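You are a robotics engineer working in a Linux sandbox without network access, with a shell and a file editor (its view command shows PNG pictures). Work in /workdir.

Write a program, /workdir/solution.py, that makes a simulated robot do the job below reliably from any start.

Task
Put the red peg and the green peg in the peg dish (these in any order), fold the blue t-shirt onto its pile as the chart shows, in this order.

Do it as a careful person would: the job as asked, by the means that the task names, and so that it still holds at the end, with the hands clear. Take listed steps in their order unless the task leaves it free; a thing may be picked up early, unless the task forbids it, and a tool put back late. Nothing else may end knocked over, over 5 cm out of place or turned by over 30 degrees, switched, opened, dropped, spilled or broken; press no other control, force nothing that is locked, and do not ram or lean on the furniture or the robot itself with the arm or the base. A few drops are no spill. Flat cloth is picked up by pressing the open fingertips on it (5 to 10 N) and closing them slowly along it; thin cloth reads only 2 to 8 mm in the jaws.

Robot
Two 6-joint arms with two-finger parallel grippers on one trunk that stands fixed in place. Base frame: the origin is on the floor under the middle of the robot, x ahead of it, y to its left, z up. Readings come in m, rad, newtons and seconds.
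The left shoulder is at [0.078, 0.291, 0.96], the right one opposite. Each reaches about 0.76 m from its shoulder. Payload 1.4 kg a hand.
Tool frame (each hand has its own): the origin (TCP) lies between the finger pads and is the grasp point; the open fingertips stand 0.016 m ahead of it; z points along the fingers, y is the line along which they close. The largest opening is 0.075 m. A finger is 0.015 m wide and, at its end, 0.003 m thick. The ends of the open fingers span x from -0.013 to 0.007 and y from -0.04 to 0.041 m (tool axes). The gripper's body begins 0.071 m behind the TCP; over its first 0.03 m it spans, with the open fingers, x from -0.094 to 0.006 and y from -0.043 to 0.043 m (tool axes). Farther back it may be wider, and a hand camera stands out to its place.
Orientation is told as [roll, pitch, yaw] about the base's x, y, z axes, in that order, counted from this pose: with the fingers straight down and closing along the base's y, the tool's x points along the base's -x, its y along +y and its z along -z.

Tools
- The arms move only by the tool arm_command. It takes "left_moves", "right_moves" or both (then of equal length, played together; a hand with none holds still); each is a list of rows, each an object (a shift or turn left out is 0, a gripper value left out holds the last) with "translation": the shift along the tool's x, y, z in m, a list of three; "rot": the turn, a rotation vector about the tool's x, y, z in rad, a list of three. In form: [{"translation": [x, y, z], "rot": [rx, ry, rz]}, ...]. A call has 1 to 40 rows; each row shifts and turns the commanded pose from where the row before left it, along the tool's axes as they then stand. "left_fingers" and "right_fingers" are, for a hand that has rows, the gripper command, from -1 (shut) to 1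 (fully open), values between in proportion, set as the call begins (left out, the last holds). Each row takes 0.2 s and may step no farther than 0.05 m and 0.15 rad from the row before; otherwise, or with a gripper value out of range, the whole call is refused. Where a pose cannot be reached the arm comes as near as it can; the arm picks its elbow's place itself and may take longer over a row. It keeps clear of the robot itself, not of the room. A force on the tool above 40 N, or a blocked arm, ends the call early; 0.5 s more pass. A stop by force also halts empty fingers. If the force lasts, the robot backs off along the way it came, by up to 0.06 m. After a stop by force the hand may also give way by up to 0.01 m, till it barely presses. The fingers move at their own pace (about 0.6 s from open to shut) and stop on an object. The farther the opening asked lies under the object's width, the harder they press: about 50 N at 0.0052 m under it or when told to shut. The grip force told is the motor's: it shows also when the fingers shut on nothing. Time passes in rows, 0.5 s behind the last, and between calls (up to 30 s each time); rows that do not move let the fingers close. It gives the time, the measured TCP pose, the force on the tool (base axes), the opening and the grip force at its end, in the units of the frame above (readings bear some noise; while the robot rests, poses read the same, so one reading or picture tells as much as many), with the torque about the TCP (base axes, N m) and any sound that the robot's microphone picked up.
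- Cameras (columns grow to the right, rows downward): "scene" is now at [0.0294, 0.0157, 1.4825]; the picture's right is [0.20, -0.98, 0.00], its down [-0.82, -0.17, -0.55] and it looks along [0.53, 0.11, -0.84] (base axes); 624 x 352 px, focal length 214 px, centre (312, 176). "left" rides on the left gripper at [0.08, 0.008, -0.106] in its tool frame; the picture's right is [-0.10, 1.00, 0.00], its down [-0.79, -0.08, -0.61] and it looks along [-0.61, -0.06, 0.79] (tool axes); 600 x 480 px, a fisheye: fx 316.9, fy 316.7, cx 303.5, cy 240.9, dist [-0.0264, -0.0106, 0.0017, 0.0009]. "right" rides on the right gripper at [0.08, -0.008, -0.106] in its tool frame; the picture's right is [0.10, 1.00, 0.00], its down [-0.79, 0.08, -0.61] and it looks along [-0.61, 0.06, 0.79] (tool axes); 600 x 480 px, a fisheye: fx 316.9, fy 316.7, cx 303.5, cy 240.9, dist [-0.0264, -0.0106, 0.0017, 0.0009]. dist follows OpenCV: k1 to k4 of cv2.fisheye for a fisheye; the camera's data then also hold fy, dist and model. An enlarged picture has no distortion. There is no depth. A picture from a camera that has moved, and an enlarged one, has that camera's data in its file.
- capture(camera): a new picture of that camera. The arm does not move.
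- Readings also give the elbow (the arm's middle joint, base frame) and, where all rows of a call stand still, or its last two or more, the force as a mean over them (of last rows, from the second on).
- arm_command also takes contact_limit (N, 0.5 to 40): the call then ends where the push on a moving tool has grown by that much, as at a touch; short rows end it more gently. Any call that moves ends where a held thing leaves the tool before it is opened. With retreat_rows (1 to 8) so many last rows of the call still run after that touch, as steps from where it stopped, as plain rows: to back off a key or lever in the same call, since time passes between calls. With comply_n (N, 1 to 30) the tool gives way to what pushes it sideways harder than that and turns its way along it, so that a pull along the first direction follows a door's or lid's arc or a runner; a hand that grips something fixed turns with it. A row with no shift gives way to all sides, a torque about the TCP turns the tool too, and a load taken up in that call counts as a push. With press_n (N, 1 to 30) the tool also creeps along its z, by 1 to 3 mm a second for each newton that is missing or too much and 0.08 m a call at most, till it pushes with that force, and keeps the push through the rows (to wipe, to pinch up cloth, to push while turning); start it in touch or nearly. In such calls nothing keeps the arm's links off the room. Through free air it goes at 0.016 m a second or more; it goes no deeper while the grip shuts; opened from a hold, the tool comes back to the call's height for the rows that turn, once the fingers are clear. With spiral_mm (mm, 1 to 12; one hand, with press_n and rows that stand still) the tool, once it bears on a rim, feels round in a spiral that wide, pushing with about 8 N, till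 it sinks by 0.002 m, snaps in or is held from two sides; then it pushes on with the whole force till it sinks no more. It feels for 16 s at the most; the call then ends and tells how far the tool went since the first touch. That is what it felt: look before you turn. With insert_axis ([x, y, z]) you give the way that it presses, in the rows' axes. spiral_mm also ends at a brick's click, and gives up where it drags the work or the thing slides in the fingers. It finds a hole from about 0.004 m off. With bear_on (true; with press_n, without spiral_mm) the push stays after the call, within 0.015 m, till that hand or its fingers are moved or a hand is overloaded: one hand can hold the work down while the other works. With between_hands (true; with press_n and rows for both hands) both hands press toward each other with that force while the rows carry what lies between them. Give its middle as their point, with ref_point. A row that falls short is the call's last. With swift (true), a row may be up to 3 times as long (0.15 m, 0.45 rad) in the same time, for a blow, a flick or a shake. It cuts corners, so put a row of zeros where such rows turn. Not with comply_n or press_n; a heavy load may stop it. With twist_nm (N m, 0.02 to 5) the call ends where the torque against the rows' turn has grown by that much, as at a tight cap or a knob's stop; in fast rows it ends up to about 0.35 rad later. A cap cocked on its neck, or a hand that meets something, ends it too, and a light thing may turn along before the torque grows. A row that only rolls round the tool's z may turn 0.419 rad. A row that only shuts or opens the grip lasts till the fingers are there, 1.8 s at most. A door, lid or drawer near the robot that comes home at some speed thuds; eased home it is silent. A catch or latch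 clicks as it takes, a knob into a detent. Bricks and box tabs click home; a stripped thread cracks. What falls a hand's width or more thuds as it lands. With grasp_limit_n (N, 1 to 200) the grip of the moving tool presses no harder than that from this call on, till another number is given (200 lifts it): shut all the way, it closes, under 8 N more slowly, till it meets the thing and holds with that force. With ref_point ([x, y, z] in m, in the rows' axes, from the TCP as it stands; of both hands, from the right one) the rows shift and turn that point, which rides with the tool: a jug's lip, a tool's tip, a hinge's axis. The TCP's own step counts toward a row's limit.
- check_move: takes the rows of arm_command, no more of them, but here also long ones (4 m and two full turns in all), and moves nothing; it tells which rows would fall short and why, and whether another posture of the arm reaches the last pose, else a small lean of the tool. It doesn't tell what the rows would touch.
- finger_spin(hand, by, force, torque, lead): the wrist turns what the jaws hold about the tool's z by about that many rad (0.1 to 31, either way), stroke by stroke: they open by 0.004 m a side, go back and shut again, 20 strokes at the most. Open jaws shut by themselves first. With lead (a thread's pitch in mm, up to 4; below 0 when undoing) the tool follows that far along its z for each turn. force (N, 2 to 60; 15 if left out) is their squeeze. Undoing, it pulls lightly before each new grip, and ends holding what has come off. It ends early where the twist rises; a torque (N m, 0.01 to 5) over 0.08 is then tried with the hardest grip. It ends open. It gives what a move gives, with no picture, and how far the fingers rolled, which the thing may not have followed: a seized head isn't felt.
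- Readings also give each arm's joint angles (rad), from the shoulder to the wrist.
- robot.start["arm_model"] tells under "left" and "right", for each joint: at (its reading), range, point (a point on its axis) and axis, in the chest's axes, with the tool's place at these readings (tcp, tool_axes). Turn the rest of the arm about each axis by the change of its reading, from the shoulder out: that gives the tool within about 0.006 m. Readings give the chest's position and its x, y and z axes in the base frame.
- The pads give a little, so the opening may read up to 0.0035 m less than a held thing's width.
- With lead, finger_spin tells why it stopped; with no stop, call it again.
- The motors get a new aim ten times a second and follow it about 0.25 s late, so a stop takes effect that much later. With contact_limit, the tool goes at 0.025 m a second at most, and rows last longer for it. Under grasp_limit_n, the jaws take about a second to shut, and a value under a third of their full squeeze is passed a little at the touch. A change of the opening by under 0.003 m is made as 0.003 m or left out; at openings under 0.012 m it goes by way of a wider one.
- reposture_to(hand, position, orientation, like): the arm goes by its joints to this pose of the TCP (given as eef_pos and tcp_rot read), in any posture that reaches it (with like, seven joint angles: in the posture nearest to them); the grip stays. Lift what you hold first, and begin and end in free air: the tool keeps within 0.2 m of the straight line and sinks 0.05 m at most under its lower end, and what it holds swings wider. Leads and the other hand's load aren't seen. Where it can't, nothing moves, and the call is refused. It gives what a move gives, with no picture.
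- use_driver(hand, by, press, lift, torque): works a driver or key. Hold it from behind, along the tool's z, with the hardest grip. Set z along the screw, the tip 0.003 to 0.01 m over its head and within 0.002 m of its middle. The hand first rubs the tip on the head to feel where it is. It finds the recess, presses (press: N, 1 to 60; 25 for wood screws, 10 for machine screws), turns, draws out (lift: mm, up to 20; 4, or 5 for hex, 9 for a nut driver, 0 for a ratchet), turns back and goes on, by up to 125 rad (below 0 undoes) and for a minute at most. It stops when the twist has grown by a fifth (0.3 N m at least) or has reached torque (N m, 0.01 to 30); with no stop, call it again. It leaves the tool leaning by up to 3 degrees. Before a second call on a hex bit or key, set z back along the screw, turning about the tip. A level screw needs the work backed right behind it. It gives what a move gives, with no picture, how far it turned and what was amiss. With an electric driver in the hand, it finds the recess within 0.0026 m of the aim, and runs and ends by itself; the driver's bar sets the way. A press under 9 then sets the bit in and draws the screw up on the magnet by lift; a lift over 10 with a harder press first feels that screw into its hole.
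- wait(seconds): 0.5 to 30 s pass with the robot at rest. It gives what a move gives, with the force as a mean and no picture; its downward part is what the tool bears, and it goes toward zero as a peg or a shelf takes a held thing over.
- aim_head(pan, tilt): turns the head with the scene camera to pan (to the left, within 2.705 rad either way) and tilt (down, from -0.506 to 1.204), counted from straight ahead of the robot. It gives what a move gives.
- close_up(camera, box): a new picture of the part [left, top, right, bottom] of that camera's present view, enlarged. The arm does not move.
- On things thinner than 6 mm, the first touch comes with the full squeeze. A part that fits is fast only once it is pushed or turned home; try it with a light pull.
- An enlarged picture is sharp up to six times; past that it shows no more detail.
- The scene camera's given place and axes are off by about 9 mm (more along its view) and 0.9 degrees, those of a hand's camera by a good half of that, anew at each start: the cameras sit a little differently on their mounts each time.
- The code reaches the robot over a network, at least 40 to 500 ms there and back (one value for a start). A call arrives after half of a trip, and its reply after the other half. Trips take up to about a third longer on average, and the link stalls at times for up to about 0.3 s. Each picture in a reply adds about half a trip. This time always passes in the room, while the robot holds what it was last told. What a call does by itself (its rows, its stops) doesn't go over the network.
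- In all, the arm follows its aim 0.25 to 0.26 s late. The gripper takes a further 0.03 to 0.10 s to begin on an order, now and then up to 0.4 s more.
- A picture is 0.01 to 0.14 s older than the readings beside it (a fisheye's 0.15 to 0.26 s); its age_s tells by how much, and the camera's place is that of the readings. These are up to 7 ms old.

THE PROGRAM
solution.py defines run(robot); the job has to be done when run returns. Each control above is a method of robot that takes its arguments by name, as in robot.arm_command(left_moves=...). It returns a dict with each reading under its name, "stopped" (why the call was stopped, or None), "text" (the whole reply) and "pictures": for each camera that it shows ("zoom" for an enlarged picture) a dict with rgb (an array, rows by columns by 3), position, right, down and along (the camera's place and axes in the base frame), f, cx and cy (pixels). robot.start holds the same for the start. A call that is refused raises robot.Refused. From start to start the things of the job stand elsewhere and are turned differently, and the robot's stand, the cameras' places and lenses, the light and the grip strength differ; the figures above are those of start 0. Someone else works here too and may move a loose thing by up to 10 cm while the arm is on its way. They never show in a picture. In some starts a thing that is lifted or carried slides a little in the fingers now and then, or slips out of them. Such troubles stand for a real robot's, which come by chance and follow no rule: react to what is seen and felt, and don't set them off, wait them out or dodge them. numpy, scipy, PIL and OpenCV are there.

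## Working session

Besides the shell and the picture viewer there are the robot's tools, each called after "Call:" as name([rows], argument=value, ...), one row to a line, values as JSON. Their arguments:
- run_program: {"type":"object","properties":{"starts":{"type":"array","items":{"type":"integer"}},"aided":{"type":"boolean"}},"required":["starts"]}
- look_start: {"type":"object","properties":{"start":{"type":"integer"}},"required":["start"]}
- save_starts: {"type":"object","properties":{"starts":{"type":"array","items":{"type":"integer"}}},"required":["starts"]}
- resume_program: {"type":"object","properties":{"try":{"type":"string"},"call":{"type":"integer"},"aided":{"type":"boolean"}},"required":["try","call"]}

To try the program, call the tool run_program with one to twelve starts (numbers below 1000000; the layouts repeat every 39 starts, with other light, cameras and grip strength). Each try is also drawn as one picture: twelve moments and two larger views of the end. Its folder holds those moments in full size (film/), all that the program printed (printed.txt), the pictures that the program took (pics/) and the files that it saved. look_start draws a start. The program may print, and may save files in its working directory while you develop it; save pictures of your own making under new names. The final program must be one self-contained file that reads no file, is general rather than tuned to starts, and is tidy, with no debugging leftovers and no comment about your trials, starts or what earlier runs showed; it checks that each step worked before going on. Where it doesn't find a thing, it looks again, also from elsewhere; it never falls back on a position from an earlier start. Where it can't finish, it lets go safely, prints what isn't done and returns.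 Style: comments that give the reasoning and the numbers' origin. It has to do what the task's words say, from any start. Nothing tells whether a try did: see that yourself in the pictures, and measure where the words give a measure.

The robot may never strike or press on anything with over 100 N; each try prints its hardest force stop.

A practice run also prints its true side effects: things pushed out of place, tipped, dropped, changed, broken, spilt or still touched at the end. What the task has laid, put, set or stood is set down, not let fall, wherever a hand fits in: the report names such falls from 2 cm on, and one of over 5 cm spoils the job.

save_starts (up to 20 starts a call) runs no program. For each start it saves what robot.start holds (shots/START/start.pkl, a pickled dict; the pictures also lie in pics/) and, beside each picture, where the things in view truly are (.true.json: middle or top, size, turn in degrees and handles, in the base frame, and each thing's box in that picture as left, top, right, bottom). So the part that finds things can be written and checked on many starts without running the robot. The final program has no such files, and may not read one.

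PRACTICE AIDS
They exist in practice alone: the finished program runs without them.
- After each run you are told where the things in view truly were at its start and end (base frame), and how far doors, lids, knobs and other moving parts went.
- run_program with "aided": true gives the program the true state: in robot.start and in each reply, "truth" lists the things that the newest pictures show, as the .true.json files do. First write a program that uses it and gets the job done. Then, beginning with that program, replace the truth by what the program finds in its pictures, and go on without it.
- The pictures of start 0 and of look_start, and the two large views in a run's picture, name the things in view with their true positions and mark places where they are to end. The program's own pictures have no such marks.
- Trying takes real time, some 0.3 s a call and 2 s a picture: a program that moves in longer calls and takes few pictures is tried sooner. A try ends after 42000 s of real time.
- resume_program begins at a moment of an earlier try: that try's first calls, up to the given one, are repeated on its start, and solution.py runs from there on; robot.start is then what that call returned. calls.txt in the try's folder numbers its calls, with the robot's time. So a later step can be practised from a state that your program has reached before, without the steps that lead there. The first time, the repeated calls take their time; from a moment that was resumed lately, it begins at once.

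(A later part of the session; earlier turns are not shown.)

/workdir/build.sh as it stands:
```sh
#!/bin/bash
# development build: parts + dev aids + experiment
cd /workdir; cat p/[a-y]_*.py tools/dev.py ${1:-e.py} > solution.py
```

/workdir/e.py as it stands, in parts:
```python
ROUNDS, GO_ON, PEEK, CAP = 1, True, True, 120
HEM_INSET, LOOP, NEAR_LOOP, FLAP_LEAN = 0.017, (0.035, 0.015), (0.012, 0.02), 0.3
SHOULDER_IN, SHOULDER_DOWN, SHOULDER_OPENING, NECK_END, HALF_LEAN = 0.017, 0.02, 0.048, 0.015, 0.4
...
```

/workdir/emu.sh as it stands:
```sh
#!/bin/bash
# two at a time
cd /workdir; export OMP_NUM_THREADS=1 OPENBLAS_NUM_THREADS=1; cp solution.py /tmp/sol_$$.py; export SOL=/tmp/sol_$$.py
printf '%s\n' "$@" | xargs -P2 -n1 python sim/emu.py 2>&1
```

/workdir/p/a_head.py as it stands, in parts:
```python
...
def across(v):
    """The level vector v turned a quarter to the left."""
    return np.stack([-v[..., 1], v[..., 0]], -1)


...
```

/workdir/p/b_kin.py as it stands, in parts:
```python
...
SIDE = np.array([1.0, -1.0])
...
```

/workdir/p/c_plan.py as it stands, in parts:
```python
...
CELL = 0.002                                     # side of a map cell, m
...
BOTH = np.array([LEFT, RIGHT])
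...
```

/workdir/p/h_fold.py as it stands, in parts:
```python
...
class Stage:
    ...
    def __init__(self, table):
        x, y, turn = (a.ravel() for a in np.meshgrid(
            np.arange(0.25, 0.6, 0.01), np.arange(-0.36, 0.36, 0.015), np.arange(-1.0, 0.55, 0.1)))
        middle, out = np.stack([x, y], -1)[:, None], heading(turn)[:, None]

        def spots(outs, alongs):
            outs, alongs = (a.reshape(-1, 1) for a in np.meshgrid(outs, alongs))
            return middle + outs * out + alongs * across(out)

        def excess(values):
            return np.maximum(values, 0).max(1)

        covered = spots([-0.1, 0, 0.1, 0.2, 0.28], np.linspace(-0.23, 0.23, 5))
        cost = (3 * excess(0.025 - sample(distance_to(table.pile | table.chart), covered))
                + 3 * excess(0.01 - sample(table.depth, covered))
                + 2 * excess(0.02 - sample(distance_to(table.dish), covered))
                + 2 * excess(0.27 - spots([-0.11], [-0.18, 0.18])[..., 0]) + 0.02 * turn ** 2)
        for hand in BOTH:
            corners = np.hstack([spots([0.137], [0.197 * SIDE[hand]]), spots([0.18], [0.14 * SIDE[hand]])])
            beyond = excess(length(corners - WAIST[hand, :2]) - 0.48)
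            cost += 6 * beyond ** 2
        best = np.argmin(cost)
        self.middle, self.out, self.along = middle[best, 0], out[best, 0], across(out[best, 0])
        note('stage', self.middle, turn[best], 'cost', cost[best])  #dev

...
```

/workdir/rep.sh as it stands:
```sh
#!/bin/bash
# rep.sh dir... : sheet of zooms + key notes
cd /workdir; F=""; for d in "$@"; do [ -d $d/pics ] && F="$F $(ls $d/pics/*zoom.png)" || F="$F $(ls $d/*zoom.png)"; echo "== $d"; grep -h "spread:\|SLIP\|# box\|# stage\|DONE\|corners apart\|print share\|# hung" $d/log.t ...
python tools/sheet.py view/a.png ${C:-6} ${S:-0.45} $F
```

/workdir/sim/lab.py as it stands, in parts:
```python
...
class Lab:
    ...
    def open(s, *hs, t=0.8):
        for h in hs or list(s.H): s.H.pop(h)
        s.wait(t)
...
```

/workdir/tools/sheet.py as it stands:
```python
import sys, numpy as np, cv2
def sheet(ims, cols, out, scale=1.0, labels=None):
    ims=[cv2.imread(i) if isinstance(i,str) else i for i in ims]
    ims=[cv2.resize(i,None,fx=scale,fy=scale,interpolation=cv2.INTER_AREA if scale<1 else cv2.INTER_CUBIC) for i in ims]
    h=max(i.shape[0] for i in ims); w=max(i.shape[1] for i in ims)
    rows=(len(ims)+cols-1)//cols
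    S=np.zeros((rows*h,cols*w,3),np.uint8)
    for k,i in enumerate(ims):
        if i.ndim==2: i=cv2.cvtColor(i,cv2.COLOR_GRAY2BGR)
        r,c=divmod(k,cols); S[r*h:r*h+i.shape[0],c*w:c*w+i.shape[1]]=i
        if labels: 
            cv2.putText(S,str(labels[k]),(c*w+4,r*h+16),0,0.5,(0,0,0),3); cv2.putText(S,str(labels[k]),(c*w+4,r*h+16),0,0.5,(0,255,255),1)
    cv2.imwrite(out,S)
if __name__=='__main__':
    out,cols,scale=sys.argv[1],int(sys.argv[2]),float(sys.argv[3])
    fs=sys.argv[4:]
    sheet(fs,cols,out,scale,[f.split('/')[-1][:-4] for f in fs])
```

```bash
cd /workdir && grep -n "near fold\|far seam\|spread:\|far way\|# strip\|# box\|package\|corners apart\|print share" runs/017_start19/log.txt | cut -c1-260; ls runs/017_start19/pics | tr '\n' ' '; cat sim/emu.py | head -150
```

```text
10:   # corners apart 0.3178 area 0.1126
55:   # print share 0.013
63:   # far seam 0.1434 -0.0383 seen 0.136
64:   # near fold 0 beyond -0.0126 short 0.0361 edge 0.1434
65:   # near fold 1 beyond 0.0461 short 0.0902 edge 0.1434
96:   # spread: area 0.1079 length 0.4251 span 0.3384 widths [0.247 0.249] straight 0.36 neat True hem skew -1.2319
150:   # strip 0.1663 0.4136 [np.float64(0.164), np.float64(0.164), np.float64(0.164), np.float64(0.162), np.float64(0.166)]
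189:   # package [0.362 0.136] 90.4387 0.1714 0.1961 fill 0.9927
228:   # package [0.498 0.023] 49.0182 0.1738 0.1947 fill 0.985
143_left.json 143_left.png 144_right.json 144_right.png 146_scene.json 146_scene.png 147_zoom.json 147_zoom.png 149_left.json 149_left.png 150_right.json 150_right.png 153_left.json 153_left.png 154_right.json 154_right.png 159_zoom.json 159_zoom.png 160_scene.json 160_scene.png 162_zoom.json 162_zoom.png 165_zoom.json 165_zoom.png 168_left.json 168_left.png 169_right.json 169_right.png 172_zoom.json 172_zoom.png 174_left.json 174_left.png 175_right.json 175_right.png 178_left.json 178_left.png 179_right.json 179_right.png 182_zoom.json 182_zoom.png 183_left.json 183_left.png 184_right.json 184_right.png 187_left.json 187_left.png 188_right.json 188_right.png 190_zoom.json 190_zoom.png 192_left.json 192_left.png 196_left.json 196_left.png 198_zoom.json 198_zoom.png 199_left.json 199_left.png 202_left.json 202_left.png 204_zoom.json 204_zoom.png 205_zoom.json 205_zoom.png 208_left.json 208_left.png 211_left.json 211_left.png 213_zoom.json 213_zoom.png 214_left.json 214_left.png 218_left.json 218_left.png 220_zoom.json 220_zoom.png 222_right.json 222_right.png 224_right.json 224_right.png 228_right.json 228_right.png 230_zoom.json 230_zoom.png 232_zoom.json 232_zoom.png 233_right.json 233_right.png 236_right.json 236_right.png 238_zoom.json 238_zoom.png # local stand-in for the robot: soft arms, pegs, cloth, simple pictures
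import numpy as np, cv2, json, os, sys, pickle, time
sys.path[:0] = ['/workdir/sim', '/workdir/tools']
from draw import *
import cloth, prog
from scipy.spatial.transform import Rotation as Rot
G = {}; prog.use(G, 'c'); forward, inverse, HANDS, DOWN, BOTH, STIFF = (G[k] for k in ('forward', 'inverse', 'HANDS', 'DOWN', 'BOTH', 'STIFFNESS'))
QLO = np.array([-2.583, -1.536, 0.035, -1.536, 0.035, -2.059]); QHI = np.array([3.019, 2.059, 3.054, 1.536, 3.107, 2.059])
def Rz(a): return Rot.from_euler('z', a).as_matrix()
LAYOUTS = pickle.load(open('/workdir/sim/layouts.pkl', 'rb')) if os.path.exists('/workdir/sim/layouts.pkl') else {}
class Emu:
    class Refused(Exception): pass
    def __init__(s, n, out=None, shirt='heap', live=True, **cp):
        s.L = L = pickle.loads(pickle.dumps(LAYOUTS[n % 39])); s.rg = rg = np.random.default_rng(n); s.out = out; s.n = 0; s.t = 0.0; s.live = live; s.awake = 0.0; s.wake = 0; s.notes = []
        s.st0 = pickle.load(open(f'/workdir/shots/{n % 39}/start.pkl', 'rb'))
        s.cmd = [(np.array(s.st0[h + '_eef_pos']), Rot.from_euler('xyz', s.st0[h + '_tcp_rot']).as_matrix() @ DOWN) for h in HANDS]
        s.qc = np.array([inverse(h, *s.cmd[h]) for h in BOTH]); s.q = s.qc.copy(); s.qf = s.qc.copy(); s.ql = s.qc.copy()
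        s.off = rg.normal(size=(2, 6)) * [0.005, 0.006, 0.008, 0.025, 0.025, 0.03]; s.sag = rg.normal(size=(2, 6, 6)) * 0.003
        s.lo = -np.array([5, 11, 18, 5, 9, 7]) * 1e-3 * rg.uniform(0.6, 1.3, (2, 6)); s.hi = np.array([4, 17, 7, 14, 6, 7]) * 1e-3 * rg.uniform(0.6, 1.3, (2, 6))
        s.w = np.full(2, 0.075); s.wc = s.w.copy(); s.F = np.zeros((2, 3)); s.pull = np.zeros((2, 3)); s.hold = [None, None]; s.pan, s.tilt = s.st0['head pan, tilt']
        s.cerr = {c: (rg.normal(size=3) * (0.0055 if c == 'scene' else 0.003), Rot.from_rotvec(rg.normal(size=3) * (0.009 if c == 'scene' else 0.005)).as_matrix()) for c in ('scene', 'left', 'right')}
        s.pegs = [[np.r_[p[:2], 0.748], Rz(p[2])] for p in L['pegs']]
        s.cl = Cloth(**cp); s.setboxes(); c = L['heap']
        if isinstance(shirt, str):
            X = np.load('/workdir/sim/heap.npy'); s.cl.x[:, :3] = X @ Rz(c[2]).T + [c[0], c[1], 0]
        elif isinstance(shirt, tuple): s.cl.place(np.array(shirt[:2]), shirt[2], *shirt[3:]); s.cl.settle(0.2)
        s.start = s.reply(); s.start['pictures'] = {c: s.picture(c) for c in ('scene', 'left', 'right')}; s.start['truth'] = s.truth()
    def setboxes(s):
        L = s.L; a, d = L['front']; u = np.array([np.cos(a), np.sin(a), 0]); s.table = (u * (d + 0.39) + [0, 0, 0.72], (0.78, 1.7, 0.04), a)
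        s.pile = (np.r_[L['pile'][:2], 0.761], (0.189, 0.229, 0.042), L['pile'][2]); c = L['chart']; s.chart = (np.r_[np.array(c[:2]) + 0.05 * np.array([np.cos(c[2]), np.sin(c[2])]), 0.87], (0.02, 0.42, 0.26), c[2])
        s.cl.boxes([s.table, s.pile, (np.r_[L['dish'][:2], 0.755], (0.13, 0.12, 0.03), L['dish'][2]), s.chart, ((-0.1, 0, 0.885), (0.514, 0.82, 0.02), 0)])
    def true(s, q=None):
        q = s.q if q is None else q; return forward(BOTH, q + s.off + np.einsum('hij,hj->hi', s.sag, q - [0, .6, 1.6, .7, 1.57, 0]))
    def truth(s):
        X = s.cl.x[:, :3].astype(float)
        return [dict(name='blue t-shirt', centre=X.mean(0).round(3).tolist(), top_z=round(X[:, 2].max(), 3), own_corners=[X[KEY[k]].round(3).tolist() for k in ('H1', 'H2', 'S2', 'S1')], neck=((X[KEY['N1']] + X[KEY['N2']]) / 2).round(3).tolist())]
    def reply(s, stopped=None):
        p, R, _ = forward(BOTH, s.q); r = dict(t=round(s.t, 1), stopped=stopped, text=stopped or '', pictures={}); s.n += 1
        for h, k in enumerate(HANDS):
            r[k + '_eef_pos'] = p[h].round(4).tolist(); r[k + '_tcp_rot'] = Rot.from_matrix(R[h] @ DOWN.T).as_euler('xyz').round(3).tolist()
            r[k + '_contact_force'] = (s.F[h] + s.rg.normal(size=3) * 1.5).round(1).tolist(); r[k + '_gripper_width'] = round(float(s.w[h]), 4)
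        return r
    def inside(s, box, p, m=0.0): return np.all(abs(Rz(box[2]).T @ (p - box[0]))[:2] < np.array(box[1][:2]) / 2 + m)
    def floor(s, p): return 0.782 if s.inside(s.pile, p) else 0.74 if s.inside(s.table, p) else 0.0
    def say(s, m):
        if not s.notes or s.notes[-1][1] != m: s.notes.append((round(s.t, 1), m))
    def tick(s):
        dt = 0.05; s.t += dt; old = s.true(); s.ql += (s.qc - s.ql) * 0.3; s.qf = np.clip(s.qf, s.ql - s.hi, s.ql - s.lo); q = s.qf.copy(); s.F[:] = 0
        for h in BOTH:
            z = forward(h, q[h] + 1e-4 * np.vstack([np.zeros(6), np.eye(6)]))[0]; q[h] += ((z[1:] - z[0]) / 1e-4) @ s.pull[h] / STIFF * 0.5
        s.pull *= 0.8
        p, R, B = s.true(q); tip = p + 0.016 * R[..., 2]
        for h in BOTH:
            pen = s.floor(tip[h]) + 0.001 + 0.007 * abs(R[h, 2, 0]) - tip[h, 2]
            if pen > 0:
                z = forward(h, q[h] + 1e-4 * np.vstack([np.zeros(6), np.eye(6)]))[0][:, 2]; J = (z[1:] - z[0]) / 1e-4; f = pen / (J @ (J / STIFF)); q[h] += f * J / STIFF; s.F[h, 2] = f
                if s.floor(tip[h]) > 0.75 and f > 3: s.say('pressed on the pile')
            if B[h, 2:, 2].min() - 0.018 < 0.738: s.say('body on the table')
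            for b in B[h, :3]:
                if s.inside(s.chart, b, 0.01) and b[2] < 1.0: s.say('hit the chart')
        s.q = q; p, R, B = s.true(); w0 = s.w.copy(); A = []
        if G2['arm_gaps'](B[0], B[1]).min() < -0.004: s.say('arms meet')
        for h in BOTH:
            tip = p[h] + 0.016 * R[h, :, 2]; H = s.hold[h]
            if H is None and s.wc[h] < 0.005 and s.w[h] > 0.012: H = s.hold[h] = s.grab(h, p[h], R[h])
            s.w[h] += np.clip(max(s.wc[h], H['w'] if H else 0) - s.w[h], -0.125 * dt, 0.125 * dt)
            if H and s.wc[h] > 0.005 and s.w[h] > H['w'] + 0.004:
                if 'peg' in H:
                    g = s.pegs[H['peg']]; s.say(f'peg let go {1000 * (g[0][2] - 0.748):.0f} mm up'); g[0][2] = 0.75; g[1] = Rz(np.arctan2(g[1][1, 0], g[1][0, 0]))
                s.hold[h] = H = None
            if H and 'peg' in H: s.pegs[H['peg']] = [p[h] + R[h] @ H['p'], R[h] @ H['R']]
            if H and 'ai' in H:
                f = lambda w: np.clip((H['w0'] - w) / (H['w0'] - H['w']), 0, 1); loc = lambda k: H['a'] + (H['b'] - H['a']) * [k, k, np.sqrt(max(0, 1 - (1 - k) ** 2))]
                A.append((H['ai'], H['aw'], old[0][h] + loc(f(w0[h])) @ old[1][h].T, p[h] + loc(f(s.w[h])) @ R[h].T))
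        if A: s.wake = 12
        if s.wake and s.live:
            s.awake += dt
            if A:
                ai, aw, a0, a1 = (np.concatenate([a[k] for a in A]) for k in range(4)); a0, a1 = v4(a0), v4(a1); ai = np.ascontiguousarray(ai.ravel(), 'i'); aw = v4(aw)
                for k in range(5): s.cl.step(ai, aw, a0 + (a1 - a0) * np.float32(k / 5), a0 + (a1 - a0) * np.float32((k + 1) / 5))
            else: s.cl.settle(dt)
            s.wake -= 1 if s.cl.vmax < 0.05 else 0.3; s.wake = max(s.wake, 0)
            if len(A) == 2:
                uv = [UV[a[0]].mean((0, 1)) for a in A]; d = np.linalg.norm(p[0] + 0.012 * R[0, :, 2] - p[1] - 0.012 * R[1, :, 2]); over = d - (np.linalg.norm(uv[0] - uv[1]) - 0.012)
                if over > 0: u = (p[1] - p[0]) / d; s.F[0] += u * over * 250; s.F[1] -= u * over * 250; s.pull += 0.2 * np.array([u, -u]) * over * 400
                if over > 0.05: s.say('overstretched')
        if s.out and s.wake and round(s.t * 20) % 20 == 0 and os.environ.get('FILM'): cv2.imwrite(f'{s.out}/film_{s.t:05.0f}.png', s.render(look(np.array([1.1, -0.5, 1.35]), (0.38, 0, 0.85), 480, 480, 360), 480, 360, chart=False)[..., ::-1])
    def grab(s, h, p, R):
        for k, (c, Q) in enumerate(s.pegs):
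            d = R.T @ (c - p)
            u = R.T @ Q[:, 0]; e = d + u * np.clip(-(d - [0, 0, 0.008]) @ u, -0.03, 0.03)
            if abs(e[1]) < s.w[h] / 2 - 0.004 and abs(e[0]) < 0.01 and -0.02 < e[2] < 0.02:
                d[1] = 0; return dict(peg=k, p=d, R=R.T @ Q, w=0.016)
        tip = p + 0.016 * R[:, 2]; w = s.w[h]; us = np.linspace(-0.5, 0.5, 9) * w
        if tip[2] > s.floor(tip) + 0.012: return None
        on = [u for u in us if s.cl.hits(tip + u * R[:, 1])]
        if len(on) < 3 or s.F[h, 2] < 1.5: s.say('pinch missed'); return None
        ai, aw, a, b, nl = [], [], [], [], []; span = (on[-1] - on[0]) * 0.75
        for f in (-1, -0.45, 0.45, 1):
            for dx in (-0.003, 0.003):
                o = tip + ((on[0] + on[-1]) / 2 + f * span * 0.48) * R[:, 1] + dx * R[:, 0]; hit = s.cl.hits(o); nl.append(len(hit))
                for j, (t, wt, z) in enumerate(hit):
                    ai.append(T[t]); aw.append([*wt, 0.3]); a.append(R.T @ (np.r_[o[:2], z] - p)); b.append([dx, np.sign(f) * (j + 0.55) * s.cl.th, 0.016 - 0.003 - (1 - abs(f)) * span / 2])
        return dict(ai=np.array(ai), aw=np.array(aw), a=np.array(a), b=np.array(b), w0=w, w=min(0.0016 * np.mean(nl), 0.011))
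    def arm_command(s, **kw):
        k = 3 if kw.get('swift') else 1; n = max(len(kw.get(h + '_moves', [])) for h in HANDS); assert 1 <= n <= 40; s.idle(0.2)
        for h, name in enumerate(HANDS):
            if name + '_fingers' in kw: assert -1 <= kw[name + '_fingers'] <= 1; s.wc[h] = (kw[name + '_fingers'] + 1) * 0.0375
        for i in range(n):
            q0 = s.qc.copy(); q1 = q0.copy()
            for h, name in enumerate(HANDS):
                if name + '_moves' not in kw: continue
                r = kw[name + '_moves'][i]; assert np.linalg.norm(r['translation']) <= 0.05 * k and np.linalg.norm(r['rot']) <= 0.15 * k, r
                p, R = s.cmd[h]; s.cmd[h] = (p + R @ r['translation'], R @ Rot.from_rotvec(r['rot']).as_matrix()); q1[h] = np.clip(inverse(h, *s.cmd[h]), QLO, QHI)
                e = forward(h, q1[h])
                if np.linalg.norm(e[0] - s.cmd[h][0]) > 0.002 or abs(e[1] - s.cmd[h][1]).max() > 0.02: s.say('out of reach')
            for j in range(4): s.qc = q0 + (q1 - q0) * (j + 1) / 4; s.tick()
        s.idle(0.5)
        while n == 1 and any(abs(max(s.wc[h], s.hold[h]['w'] if s.hold[h] else 0) - s.w[h]) > 1e-4 for h in BOTH): s.tick()
        return s.reply()
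    def idle(s, t):
        for _ in range(round(t * 20)): s.tick()
    def wait(s, seconds): s.idle(seconds); return s.reply()
    def aim_head(s, pan, tilt): s.pan, s.tilt = pan, tilt; s.idle(1); return s.reply()
    def reposture_to(s, hand, position, orientation, like=None):
        h = HANDS.index(hand); s.cmd[h] = (np.array(position), Rot.from_euler('xyz', orientation).as_matrix() @ DOWN); s.qc[h] = inverse(h, *s.cmd[h]); s.idle(2); return s.reply()
    def render(s, c, W, H, chart=True):
        cv = Canvas(c, W, H); L = s.L; I = np.eye(3)
        cv.box(s.table[0], s.table[1], Rz(s.table[2]), (222, 190, 150), 0.04); cv.box(s.pile[0], s.pile[1], Rz(s.pile[2]), None, 0.02, 10)
        if chart:
            R = Rz(s.chart[2]) @ Rot.from_euler('y', 0.35).as_matrix(); cv.box(s.chart[0], (0.003, 0.42, 0.275), R, (400, 400, 400))
            for k in range(9): cv.box(s.chart[0] + R @ [-0.003, 0, 0.026 * (k - 4)], (0.002, 0.36, 0.003), R, (150, 150, 150))
        d = np.r_[L['dish'][:2], 0.742]; R = Rz(L['dish'][2]); Y = (215, 195, 35); cv.box(d, (0.13, 0.12, 0.004), R, Y)
        for g in (-1, 1): cv.box(d + R @ [0.063 * g, 0, 0.013], (0.004, 0.12, 0.03), R, Y); cv.box(d + R @ [0, 0.058 * g, 0.013], (0.13, 0.004, 0.03), R, Y)
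        for (p, R), col in zip(s.pegs, [(170, 30, 25), (40, 130, 35)]): cv.box(p, (0.072, 0.017, 0.016), R, col)
        D = (42, 42, 44); cv.box(np.array([-0.1, 0, 0.885]), (0.514, 0.82, 0.02), I, D); P, RR, B = s.true()
        for h in BOTH:
            p, R = P[h], RR[h]; cv.box(p + R @ [-0.044, 0, -0.086], (0.1, 0.09, 0.03), R, D, 0.015); cv.box(p + R @ [-0.044, 0, -0.15], (0.06, 0.06, 0.1), R, D, 0.02)
            for g in (-1, 1):
                y = s.w[h] / 2; V = np.array([[x, g * (y + dy), z] for z, xs, t in ((0.016, (-0.005, 0.005), 0.003), (-0.071, (-0.06, 0.005), 0.035)) for x in xs for dy in (0, t)])
                cv.add(p + V @ R.T, np.array([[0, 1, 3], [0, 3, 2], [0, 1, 5], [0, 5, 4], [2, 3, 7], [2, 7, 6], [0, 2, 6], [0, 6, 4], [1, 3, 7], [1, 7, 5]]), np.tile(D, (8, 1)))
            for a, b, col in ((G['WAIST'][h], B[h, -5], (235, 235, 235)), (B[h, -5], B[h, -1], (235, 235, 235)), (B[h, -1], B[h, 10], D)):
                u = (b - a) / np.linalg.norm(b - a); v = np.cross(u, [0.01, 0.02, 1]); v /= np.linalg.norm(v); cv.box((a + b) / 2, (np.linalg.norm(b - a) + 0.04, 0.07, 0.07), np.array([u, v, np.cross(u, v)]).T, col)
        cv.cloth(s.cl.x); return cv.image()
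    def picture(s, cam, box=None):
        if cam == 'scene':
            a = np.array([np.cos(s.pan) * np.cos(s.tilt), np.sin(s.pan) * np.cos(s.tilt), -np.sin(s.tilt)]); r = np.array([np.sin(s.pan), -np.cos(s.pan), 0]); W, H = 624, 352
            c = dict(position=np.array([0.03, 0.0, 1.482]), along=a, right=r, down=np.cross(a, r), f=s.st0['pictures']['scene']['f'], cx=312., cy=176.); t = dict(c)
            if box is not None:
                k = min(W / (box[2] - box[0]), H / (box[3] - box[1])); c.update(f=c['f'] * k, cx=(c['cx'] - (box[0] + box[2]) / 2) * k + W / 2, cy=(c['cy'] - (box[1] + box[3]) / 2) * k + H / 2); t = dict(c)
```

```bash
cd /workdir && python - <<'E'
import re
s=open('p/h_fold.py').read()
old="""    for hand in BOTH:
        aside = -SIDE[hand] * (wide / 2 - SHOULDER_IN)
        top = np.max(points[np.abs(points @ across(up) - aside) < CELL] @ up)
"""
new="""    chest = points[np.abs(points @ up - (long / 2 - 0.05)) < 0.012] @ across(up)
    for hand, edge in zip(BOTH, np.percentile(chest, [1, 99])):
        aside = edge + SIDE[hand] * SHOULDER_IN
        top = np.max(points[np.abs(points @ across(up) - aside) < CELL] @ up)
"""
assert old in s
open('p/h_fold.py','w').write(s.replace(old,new))
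s=open('e.py').read()
s=s.replace("0.017, (0.035, 0.015), (0.012, 0.02), 0.3","0.017, (0.028, 0.015), (0.012, 0.02), 0.3")
open('e.py','w').write(s)
E
./build.sh && time EMU="dict(kc=30,Lb=.009,yld=4)" ./emu.sh 19 | tail -5; grep -v "lag mm\|^ *[0-9]* t=\|^      [lr] p=\|fault 0.00\|mount\|TRUE" /tmp/emu/19/log.txt | cut -c1-200 | tail -50; rm -f view/a.png; C=5 S=0.43 W=100 ./rep.sh /tmp/emu/19
```

```text
19 t=113 awake 50 calls 114 real 35 [(95.0, 'pressed on the pile')] pegs [20, 20] 
   # transit fault -0.0
   # stage [0.38 0.  ] -0.0 cost 0.0243
   # stage [0.38 0.  ] -0.0 cost 0.0243
   # corners apart 0.3037 area 0.1315
   # transit fault -0.0
   # shift [ 0.004 -0.006] misfit 0.0088
   # pinch 0 [0.516 0.174] closing 90.0 tilt 0.0
   # shift [0.016 0.   ] misfit 0.0166
   # pinch 1 [ 0.586 -0.112] closing 141.4286 tilt 0.375
   # spread 0.2796 gain 0.0096 of 0.04
   # print share 0.0177
   # far seam 0.1193 2.8385 seen 0.15
   # near fold 0 beyond -0.0111 short 0.0087 edge 0.1214
   # near fold 1 beyond 0.0476 short 0.0782 edge 0.1214
   # transit fault -0.0
   # spread: area 0.1058 length 0.4268 span 0.326 widths [0.24  0.238] straight 0.378 neat True hem skew 1.6408
   # transit fault -0.0
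   # shift [ 0.004 -0.001] misfit 0.0204
   # pinch 0 [0.471 0.194] closing 2.5323 tilt 0.0
   # shift [0.018 0.002] misfit 0.0235
   # pinch 1 [ 0.568 -0.072] closing 92.5323 tilt 0.375
   # far way 0 0.0428
   # far way 1 0.2149
   # transit fault -0.0
   # strip 0.2008 0.412 [0.222 0.202 0.198 0.196 0.186]
   # transit fault -0.0
   # shift [ 0.002 -0.005] misfit 0.021
   # pinch 0 [ 0.273 -0.17 ] closing 45.2224 tilt 0.45
   # shift [0.014 0.   ] misfit 0.016
   # pinch 1 [ 0.426 -0.176] closing 130.3475 tilt 0.0
   # shoulders 0.1647 hung 0.3787
   # transit fault -0.0
   # package [0.459 0.01 ] 42.3989 0.2683 0.1896 fill 0.92
   # tow [ 0.483 -0.122] [-0.072 -0.113] [ -79.985  -83.199 -154.014] [ 0.534 -0.576] [ 0.349 -0.477]
   # transit fault -0.0
   # pile shift [0.008 0.001] sun [ 0.462 -0.414] -31.6294
   # transit fault -0.0
   # shift [0.005 0.01 ] misfit 0.0404
   # pinch 1 [ 0.483 -0.122] closing 100.0147 tilt 0.18
   # corner reads 0.01
   # transit fault -0.0
   # transit fault -0.0
   # transit fault -0.0
   # transit fault -0.0
   # transit fault -0.0
   # ALL DONE
== /tmp/emu/19
stage [0.38 0.  ] -0.0 cost 0.0243|stage [0.38 0.  ] -0.0 cost 0.0243|corners apart 0.3037 area 0.13

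real	0m35.322s
user	0m35.062s
sys	0m0.309s
```

View /workdir/view/a.png

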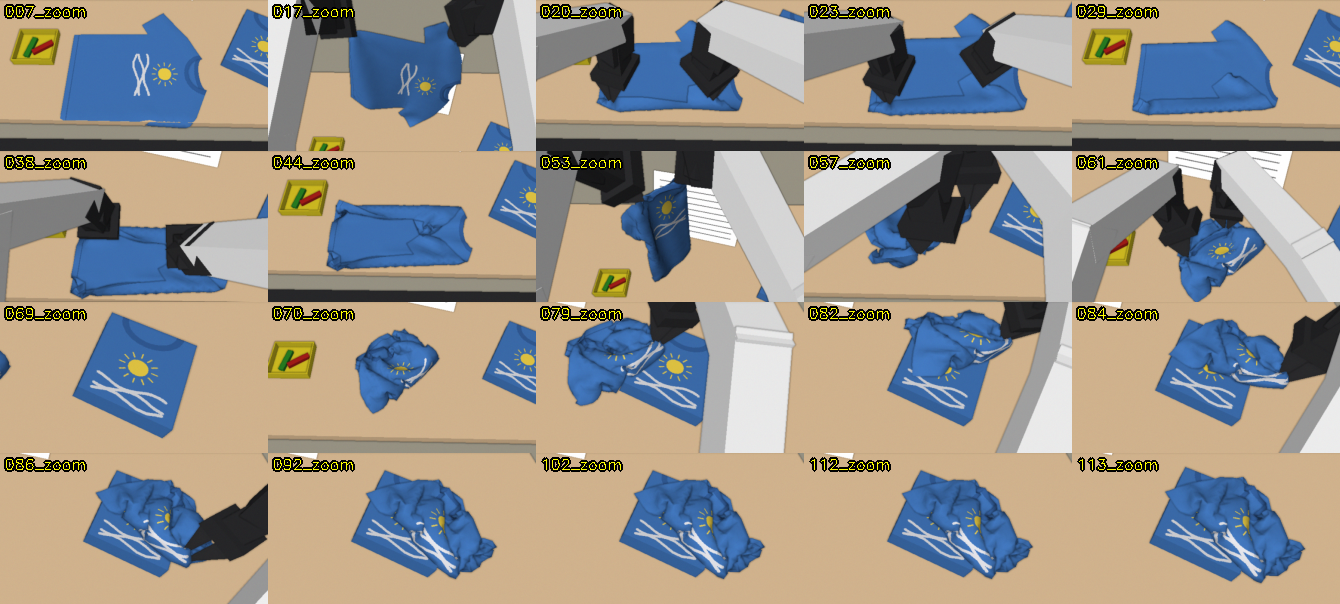

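Call:
resume_program(try="012_start19", call=115, aided=true)

```text
start 19: the program ran to its end; ended at 288 s after 110 calls; force stops 0; side effects: none; picture: runs/021_start19/film.png
truly, at the start (base frame, m): peg middle [0.386, 0.204, 0.748], turned 125.0 degrees; peg dish top [0.48, 0.33, 0.744], turned -90.0 degrees; peg middle [0.357, -0.207, 0.748], turned -14.0 degrees; blue t-shirt middle [0.456, 0.001, 0.766], its own corners (two of the hem, then the upper outer ends) [[0.471, -0.011, 0.741], [0.458, 0.055, 0.741], [0.45, 0.096, 0.745], [0.494, -0.09, 0.741]], the middle of its top edge [0.495, 0.11, 0.741], 24% lying open; folded blue t-shirt middle [0.475, -0.41, 0.771], turned -120.0 degrees; folded blue t-shirt middle [0.479, -0.418, 0.75], turned -122.0 degrees; peg dish middle [0.48, 0.33, 0.755], turned -90.0 degrees
truly, at the end (base frame, m): peg middle [0.481, 0.352, 0.752], turned -178.0 degrees; peg dish top [0.48, 0.33, 0.744], turned -90.0 degrees; peg middle [0.471, 0.309, 0.752], turned 3.0 degrees; blue t-shirt middle [0.445, -0.422, 0.789], its own corners (two of the hem, then the upper outer ends) [[0.579, -0.473, 0.788], [0.458, -0.528, 0.772], [0.423, -0.447, 0.795], [0.482, -0.456, 0.804]], the middle of its top edge [0.504, -0.483, 0.78], 26% lying open; folded blue t-shirt middle [0.468, -0.409, 0.75], turned -135.0 degrees
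```

```bash
cd /workdir; grep -v "lag mm\|^ *[0-9]* t=\|^      [lr] p=\|fault -\?0.00\|fault -0.0$\|mount" runs/021_start19/log.txt | cut -c1-330 | tail -70; rm -f view/a.png; C=4 S=0.54 W=100 ./rep.sh runs/021_start19
```

```text
   # stage [0.38 0.  ] -0.0 cost 0.0243
   # TRUE seen {'own_corners': [[0.491, 0.173, 0.742], [0.277, 0.215, 0.749], [0.31, -0.132, 0.745], [0.551, -0.153, 0.744]], 'neck': [0.301, -0.215, 0.742], 'lies_open': 0.74, 'top_z': 0.769} tips [0.163 0.474 1.024] [ 0.162 -0.474  1.022]
   # corners apart 0.3178 area 0.1126
   # shift [-0.012  0.002] misfit 0.0143
   # pinch 0 [0.492 0.146] closing 90.0 tilt 0.0
   # shift [-0.016  0.008] misfit 0.0292
   # pinch 1 [ 0.528 -0.16 ] closing 167.1429 tilt 0.0
   # spread 0.3008 gain 0.0281 of 0.04
   # spread 0.3289 gain 0.0133 of 0.04
   # TRUE hung {'own_corners': [[0.656, 0.171, 1.177], [0.648, 0.216, 0.866], [0.627, -0.051, 0.759], [0.661, -0.152, 1.163]], 'neck': [0.659, -0.162, 0.957], 'lies_open': 0.12, 'top_z': 1.19} tips [0.648 0.173 1.169] [ 0.641 -0.159  1.162]
   # print share 0.0114
   # TRUE seen {'own_corners': [[0.284, 0.186, 0.775], [0.495, 0.233, 0.745], [0.593, -0.094, 0.743], [0.269, -0.137, 0.822]], 'neck': [0.356, -0.173, 0.742], 'lies_open': 0.72, 'top_z': 0.854} tips [0.273 0.187 0.788] [ 0.267 -0.131  0.851]
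   # far seam 0.1403 2.8368 seen 0.132
   # near fold 0 beyond -0.0139 short 0.0229 edge 0.1427
   # near fold 1 beyond 0.0459 short 0.0939 edge 0.1427
   # TRUE down {'own_corners': [[0.308, 0.188, 0.746], [0.495, 0.233, 0.745], [0.593, -0.094, 0.743], [0.356, -0.127, 0.746]], 'neck': [0.356, -0.173, 0.742], 'lies_open': 0.69, 'top_z': 0.785} tips [0.293 0.188 0.754] [ 0.357 -0.12   0.76 ]
   # TRUE seen {'own_corners': [[0.309, 0.195, 0.746], [0.495, 0.233, 0.745], [0.593, -0.094, 0.743], [0.355, -0.129, 0.748]], 'neck': [0.356, -0.173, 0.742], 'lies_open': 0.7, 'top_z': 0.787} tips [0.163 0.475 1.032] [ 0.164 -0.474  1.027]
   # spread: area 0.105 length 0.4181 span 0.3304 widths [0.251 0.247] straight 0.316 neat True hem skew 1.3139
   # shift [-0.014 -0.001] misfit 0.0249
   # pinch 0 [0.495 0.204] closing 4.3836 tilt 0.0
   # shift [-0.01   0.006] misfit 0.0071
   # pinch 1 [ 0.588 -0.084] closing 94.3836 tilt 0.375
   # far way 0 0.0739
   # far way 1 0.2138
   # TRUE down {'own_corners': [[0.317, 0.203, 0.745], [0.415, 0.228, 0.766], [0.374, -0.097, 0.766], [0.356, -0.128, 0.748]], 'neck': [0.355, -0.174, 0.742], 'lies_open': 0.48, 'top_z': 0.788} tips [0.411 0.204 0.76 ] [ 0.355 -0.085  0.763]
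   # TRUE seen {'own_corners': [[0.317, 0.203, 0.745], [0.382, 0.233, 0.752], [0.382, -0.101, 0.767], [0.356, -0.128, 0.747]], 'neck': [0.355, -0.174, 0.742], 'lies_open': 0.48, 'top_z': 0.787} tips [0.161 0.472 1.027] [ 0.165 -0.472  1.028]
   # strip 0.1746 0.4057 [0.18  0.178 0.172 0.164 0.148]
   # shift [ 0.004 -0.016] misfit 0.0491
   # pinch 0 [ 0.317 -0.15 ] closing 53.2944 tilt 0.45
   # shift [-0.01   0.004] misfit 0.0247
   # pinch 1 [ 0.428 -0.164] closing 138.4195 tilt 0.075
   # shoulders 0.0817 hung 0.3632
   # TRUE strip hung {'own_corners': [[0.575, 0.189, 0.801], [0.59, 0.062, 0.802], [0.52, 0.162, 1.098], [0.519, 0.098, 1.129]], 'neck': [0.501, 0.075, 1.151], 'lies_open': 0.11, 'top_z': 1.171} tips [0.503 0.095 1.142] [0.547 0.049 1.137]
   # TRUE half down {'own_corners': [[0.516, 0.142, 0.751], [0.567, 0.037, 0.755], [0.375, -0.082, 0.851], [0.309, -0.067, 0.903]], 'neck': [0.292, -0.083, 0.932], 'lies_open': 0.35, 'top_z': 0.945} tips [ 0.297 -0.069  0.926] [ 0.337 -0.123  0.924]
   # TRUE down {'own_corners': [[0.517, 0.141, 0.751], [0.566, 0.038, 0.755], [0.474, 0.017, 0.747], [0.474, 0.059, 0.764]], 'neck': [0.471, 0.049, 0.796], 'lies_open': 0.26, 'top_z': 0.801} tips [0.464 0.062 0.78 ] [0.502 0.012 0.777]
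   # TRUE seen {'own_corners': [[0.516, 0.141, 0.75], [0.564, 0.038, 0.752], [0.473, 0.017, 0.748], [0.48, 0.062, 0.768]], 'neck': [0.503, 0.092, 0.76], 'lies_open': 0.26, 'top_z': 0.802} tips [0.161 0.474 1.028] [ 0.163 -0.475  1.035]
   # package [0.467 0.022] 33.8045 0.1854 0.2035 fill 0.9685
   # tow [ 0.443 -0.069] [-0.071 -0.062] [-104.743  -77.766 -169.491] [ 0.572 -0.57 ] [ 0.373 -0.424]
   # pile shift [-0.003  0.008] sun [ 0.459 -0.403] -30.9437
   # shift [-0.002  0.005] misfit 0.0182
   # pinch 1 [ 0.443 -0.069] closing 75.2571 tilt 0.18
   # corner reads 0.007
   # TRUE towing {'own_corners': [[0.5, -0.132, 0.752], [0.581, -0.21, 0.752], [0.511, -0.267, 0.761], [0.499, -0.22, 0.768]], 'neck': [0.509, -0.187, 0.753], 'lies_open': 0.23, 'top_z': 0.835} tips [0.161 0.474 1.027] [ 0.512 -0.331  0.813]
   # TRUE towing {'own_corners': [[0.578, -0.332, 0.783], [0.646, -0.433, 0.752], [0.583, -0.484, 0.792], [0.577, -0.426, 0.803]], 'neck': [0.599, -0.397, 0.786], 'lies_open': 0.24, 'top_z': 0.837} tips [0.161 0.473 1.027] [ 0.576 -0.558  0.808]
   # TRUE towing {'own_corners': [[0.613, -0.397, 0.788], [0.578, -0.522, 0.753], [0.5, -0.503, 0.797], [0.542, -0.461, 0.803]], 'neck': [0.578, -0.46, 0.783], 'lies_open': 0.23, 'top_z': 0.838} tips [0.16  0.473 1.027] [ 0.439 -0.519  0.804]
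   # TRUE towing {'own_corners': [[0.579, -0.468, 0.79], [0.461, -0.526, 0.772], [0.426, -0.446, 0.801], [0.484, -0.453, 0.804]], 'neck': [0.507, -0.48, 0.783], 'lies_open': 0.24, 'top_z': 0.838} tips [0.16  0.473 1.027] [ 0.375 -0.414  0.796]
   # TRUE let go {'own_corners': [[0.579, -0.468, 0.79], [0.459, -0.527, 0.772], [0.425, -0.447, 0.798], [0.483, -0.454, 0.804]], 'neck': [0.506, -0.481, 0.783], 'lies_open': 0.25, 'top_z': 0.837} tips [0.16  0.473 1.027] [ 0.164 -0.473  1.032]
   # TRUE slid {'own_corners': [[0.578, -0.474, 0.789], [0.459, -0.528, 0.772], [0.425, -0.446, 0.795], [0.481, -0.458, 0.805]], 'neck': [0.504, -0.483, 0.779], 'lies_open': 0.26, 'top_z': 0.825} tips [0.16  0.473 1.027] [ 0.16  -0.478  1.033]
   # TRUE slid back {'own_corners': [[0.579, -0.473, 0.788], [0.458, -0.528, 0.772], [0.423, -0.447, 0.795], [0.482, -0.456, 0.804]], 'neck': [0.504, -0.483, 0.78], 'lies_open': 0.26, 'top_z': 0.826} tips [0.16  0.473 1.027] [ 0.161 -0.471  1.035]
   # ALL DONE
== runs/021_start19
stage [0.38 0.  ] -0.0 cost 0.0243|corners apart 0.3178 area 0.1126|print share 0.0114|spread: area 
```

View /workdir/view/a.png

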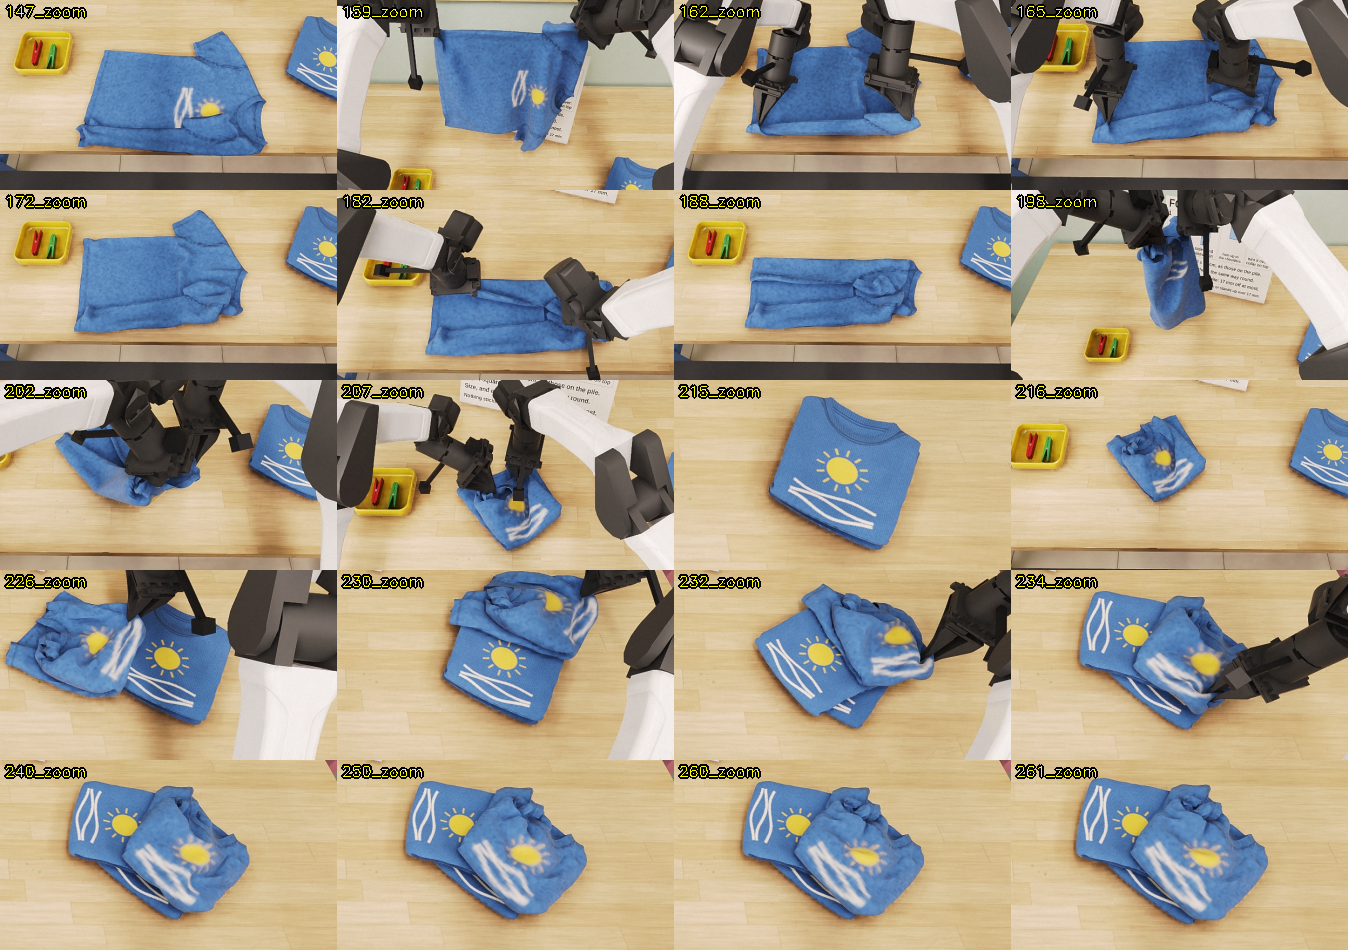

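```bash
cd /workdir && ls runs/021_start19/ runs/021_start19/film; ls runs/021_start19/pics/*.png | xargs -n1 basename | tr '\n' ' '; sed -n '/# strip /,/# package/p' runs/021_start19/log.txt | grep -v TRUE | cut -c1-220
```

```text
runs/021_start19/:
calls.txt
film
film.png
log.txt
pics
printed.txt
solution.py

runs/021_start19/film:
00_164s.png
01_170s.png
02_181s.png
03_183s.png
04_195s.png
05_207s.png
06_231s.png
07_244s.png
08_257s.png
09_271s.png
10_287s.png
11_288s.png
143_left.png 144_right.png 146_scene.png 147_zoom.png 149_left.png 150_right.png 153_left.png 154_right.png 159_zoom.png 160_scene.png 162_zoom.png 165_zoom.png 168_left.png 169_right.png 172_zoom.png 174_left.png 175_right.png 178_left.png 179_right.png 182_zoom.png 185_left.png 186_right.png 188_zoom.png 190_left.png 191_right.png 195_left.png 196_right.png 198_zoom.png 199_left.png 200_right.png 202_zoom.png 203_left.png 204_right.png 207_zoom.png 208_left.png 209_right.png 212_left.png 213_right.png 215_zoom.png 216_zoom.png 219_right.png 221_right.png 224_right.png 226_zoom.png 227_right.png 230_zoom.png 232_zoom.png 234_zoom.png 235_right.png 238_right.png 240_zoom.png 244_right.png 246_right.png 248_right.png 250_zoom.png 253_right.png 255_right.png 257_right.png 260_zoom.png 261_zoom.png    # strip 0.1746 0.4057 [0.18  0.178 0.172 0.164 0.148]
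   # transit fault 0.0003
 44 t=215.9 cpu 0.2 real 10 arm_command left_moves=10 left_fingers=0.28 right_moves=10 right_fingers=0.28 swift=True
      l p=[ 0.31  -0.142  0.827] F=[-3.4, 4.9, 0.9] w=0.0477
      r p=[ 0.416 -0.16   0.833] F=[-3.9, -1.6, -0.4] w=0.0485
   # lag mm [11.  9.  2.] [-2. -4.  9.] mrad [ 25.  -5.  20. -34.  -7.  15.] [  2.  28. -14. -11. -13.  -4.]
 45 t=None cpu 0.0 real 3 capture camera=left
   # mount 0 [ 4.177 -1.94   1.631]
   # shift [ 0.004 -0.016] misfit 0.0491
   # pinch 0 [ 0.317 -0.15 ] closing 53.2944 tilt 0.45
 46 t=None cpu 0.1 real 3 capture camera=right
   # mount 1 [11.298 -0.866 -1.976]
   # shift [-0.01   0.004] misfit 0.0247
   # pinch 1 [ 0.428 -0.164] closing 138.4195 tilt 0.075
   # press fault 0.0055
 47 t=219.5 cpu 0.1 real 53 arm_command left_moves=9 right_moves=9
      l p=[ 0.322 -0.162  0.766] F=[-0.4, 0.9, 8.2] w=0.0477
      r p=[ 0.421 -0.156  0.76 ] F=[1.1, 0.8, 7.0] w=0.0485
   # lag mm [ 29. -31.  45.] [ 4.  4. 24.] mrad [ 16.  57.  53.  44. -22.  14.] [-12.  52.  12. -43. -21.  -9.]
 48 t=221.3 cpu 0.0 real 65 arm_command left_moves=3 left_fingers=-1.0 right_moves=3 right_fingers=-1.0
      l p=[ 0.33  -0.155  0.766] F=[-0.3, 2.5, 11.1] w=0.0044
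      r p=[ 0.415 -0.153  0.76 ] F=[-1.5, 1.6, 7.4] w=0.0041
   # lag mm [ 37. -24.  45.] [-2.  6. 24.] mrad [ 22.  58.  49.  40. -64.  22.] [-15.  51.  10. -57.   3.  -9.]
 49 t=None cpu 0.0 real 10 capture camera=left
 50 t=None cpu 0.0 real 16 capture camera=right
   # shoulders 0.0817 hung 0.3632
   # lead fault 0.0023
 51 t=225.9 cpu 0.1 real 139 arm_command left_moves=15 right_moves=15
      l p=[0.496 0.105 1.151] F=[-5.5, -0.2, -4.3] w=0.0033
      r p=[0.535 0.044 1.145] F=[-4.7, -5.0, -4.5] w=0.0041
   # lag mm [-1.  2.  4.] [-12.   6.   3.] mrad [ -4.  -4.  29. -27. -26. -15.] [-20.  -7.  42. -53.   3.  11.]
 52 t=None cpu 0.0 real 9 close_up camera=scene box=[134, 35, 442, 209]
 53 t=None cpu 0.0 real 11 capture camera=left
 54 t=None cpu 0.0 real 11 capture camera=right
   # lead fault 0.0025
 55 t=230.1 cpu 0.0 real 155 arm_command left_moves=12 right_moves=12
      l p=[ 0.301 -0.061  0.939] F=[-0.7, 0.7, 0.1] w=0.0033
      r p=[ 0.342 -0.125  0.939] F=[-0.2, 0.7, 0.3] w=0.0041
   # lag mm [10.  4.  9.] [-1.  6. -0.] mrad [ 16.  10.  22. -15. -22.  -6.] [-18. -13.  18.  -8.  -4. -14.]
 56 t=None cpu 0.0 real 15 close_up camera=scene box=[233, 135, 453, 259]
 57 t=None cpu 0.0 real 20 capture camera=left
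 58 t=None cpu 0.0 real 20 capture camera=right
   # lead fault 0.002
 59 t=233.8 cpu 0.1 real 150 arm_command left_moves=9 right_moves=9
      l p=[0.466 0.075 0.79 ] F=[-4.8, -0.2, 1.2] w=0.0033
      r p=[0.499 0.011 0.793] F=[-6.9, -4.3, 0.6] w=0.0041
   # lag mm [ 9.  2. 11.] [-5.  4. 15.] mrad [  4.  30.   1.   9. -20.  -6.] [ -8.  26.   7. -31.  12.  12.]
 60 t=None cpu 0.0 real 15 close_up camera=scene box=[191, 104, 411, 228]
 61 t=None cpu 0.0 real 36 capture camera=left
 62 t=None cpu 0.0 real 31 capture camera=right
 63 t=236.6 cpu 0.0 real 117 arm_command left_moves=3 left_fingers=-0.33 right_moves=3 right_fingers=-0.33
      l p=[0.466 0.076 0.788] F=[-3.5, -0.7, 0.9] w=0.0252
      r p=[0.502 0.012 0.792] F=[-3.4, -2.1, -1.0] w=0.0248
   # lag mm [ 8.  3. 10.] [-2.  5. 14.] mrad [  7.  23.   6.   0. -14.  -3.] [ -8.  22.   9. -18.   7.  10.]
   # lead fault 0.0005
 64 t=238.0 cpu 0.0 real 51 arm_command left_moves=3 right_moves=3
      l p=[0.503 0.106 0.853] F=[-1.2, -0.7, -3.0] w=0.0252
      r p=[0.532 0.044 0.86 ] F=[-1.5, -2.4, 0.1] w=0.0252
   # lag mm [ 3.  4. -4.] [-2.  4.  2.] mrad [  6. -12.  15.  -9. -16.   6.] [ -7. -30.  68. -41.   1.  -1.]
 65 t=None cpu 0.0 real 12 capture camera=left
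 66 t=None cpu 0.0 real 16 capture camera=right
   # transit fault -0.0
 67 t=241.4 cpu 0.0 real 26 arm_command left_moves=10 right_moves=10 swift=True
      l p=[0.159 0.471 1.044] F=[1.6, 2.5, 1.4] w=0.0252
      r p=[ 0.161 -0.471  1.05 ] F=[1.5, -0.9, 2.1] w=0.0252
   # lag mm [1. 2. 3.] [ 1. -2. 10.] mrad [15.  3. 11.  5. 20.  9.] [  5.  -2.  44. -21.   5.   4.]
 68 t=None cpu 0.0 real 2 close_up camera=scene box=[386, 144, 465, 222]
 69 t=None cpu 0.2 real 2 close_up camera=scene box=[203, 134, 436, 260]
   # package [0.467 0.022] 33.8045 0.1854 0.2035 fill 0.9685
```

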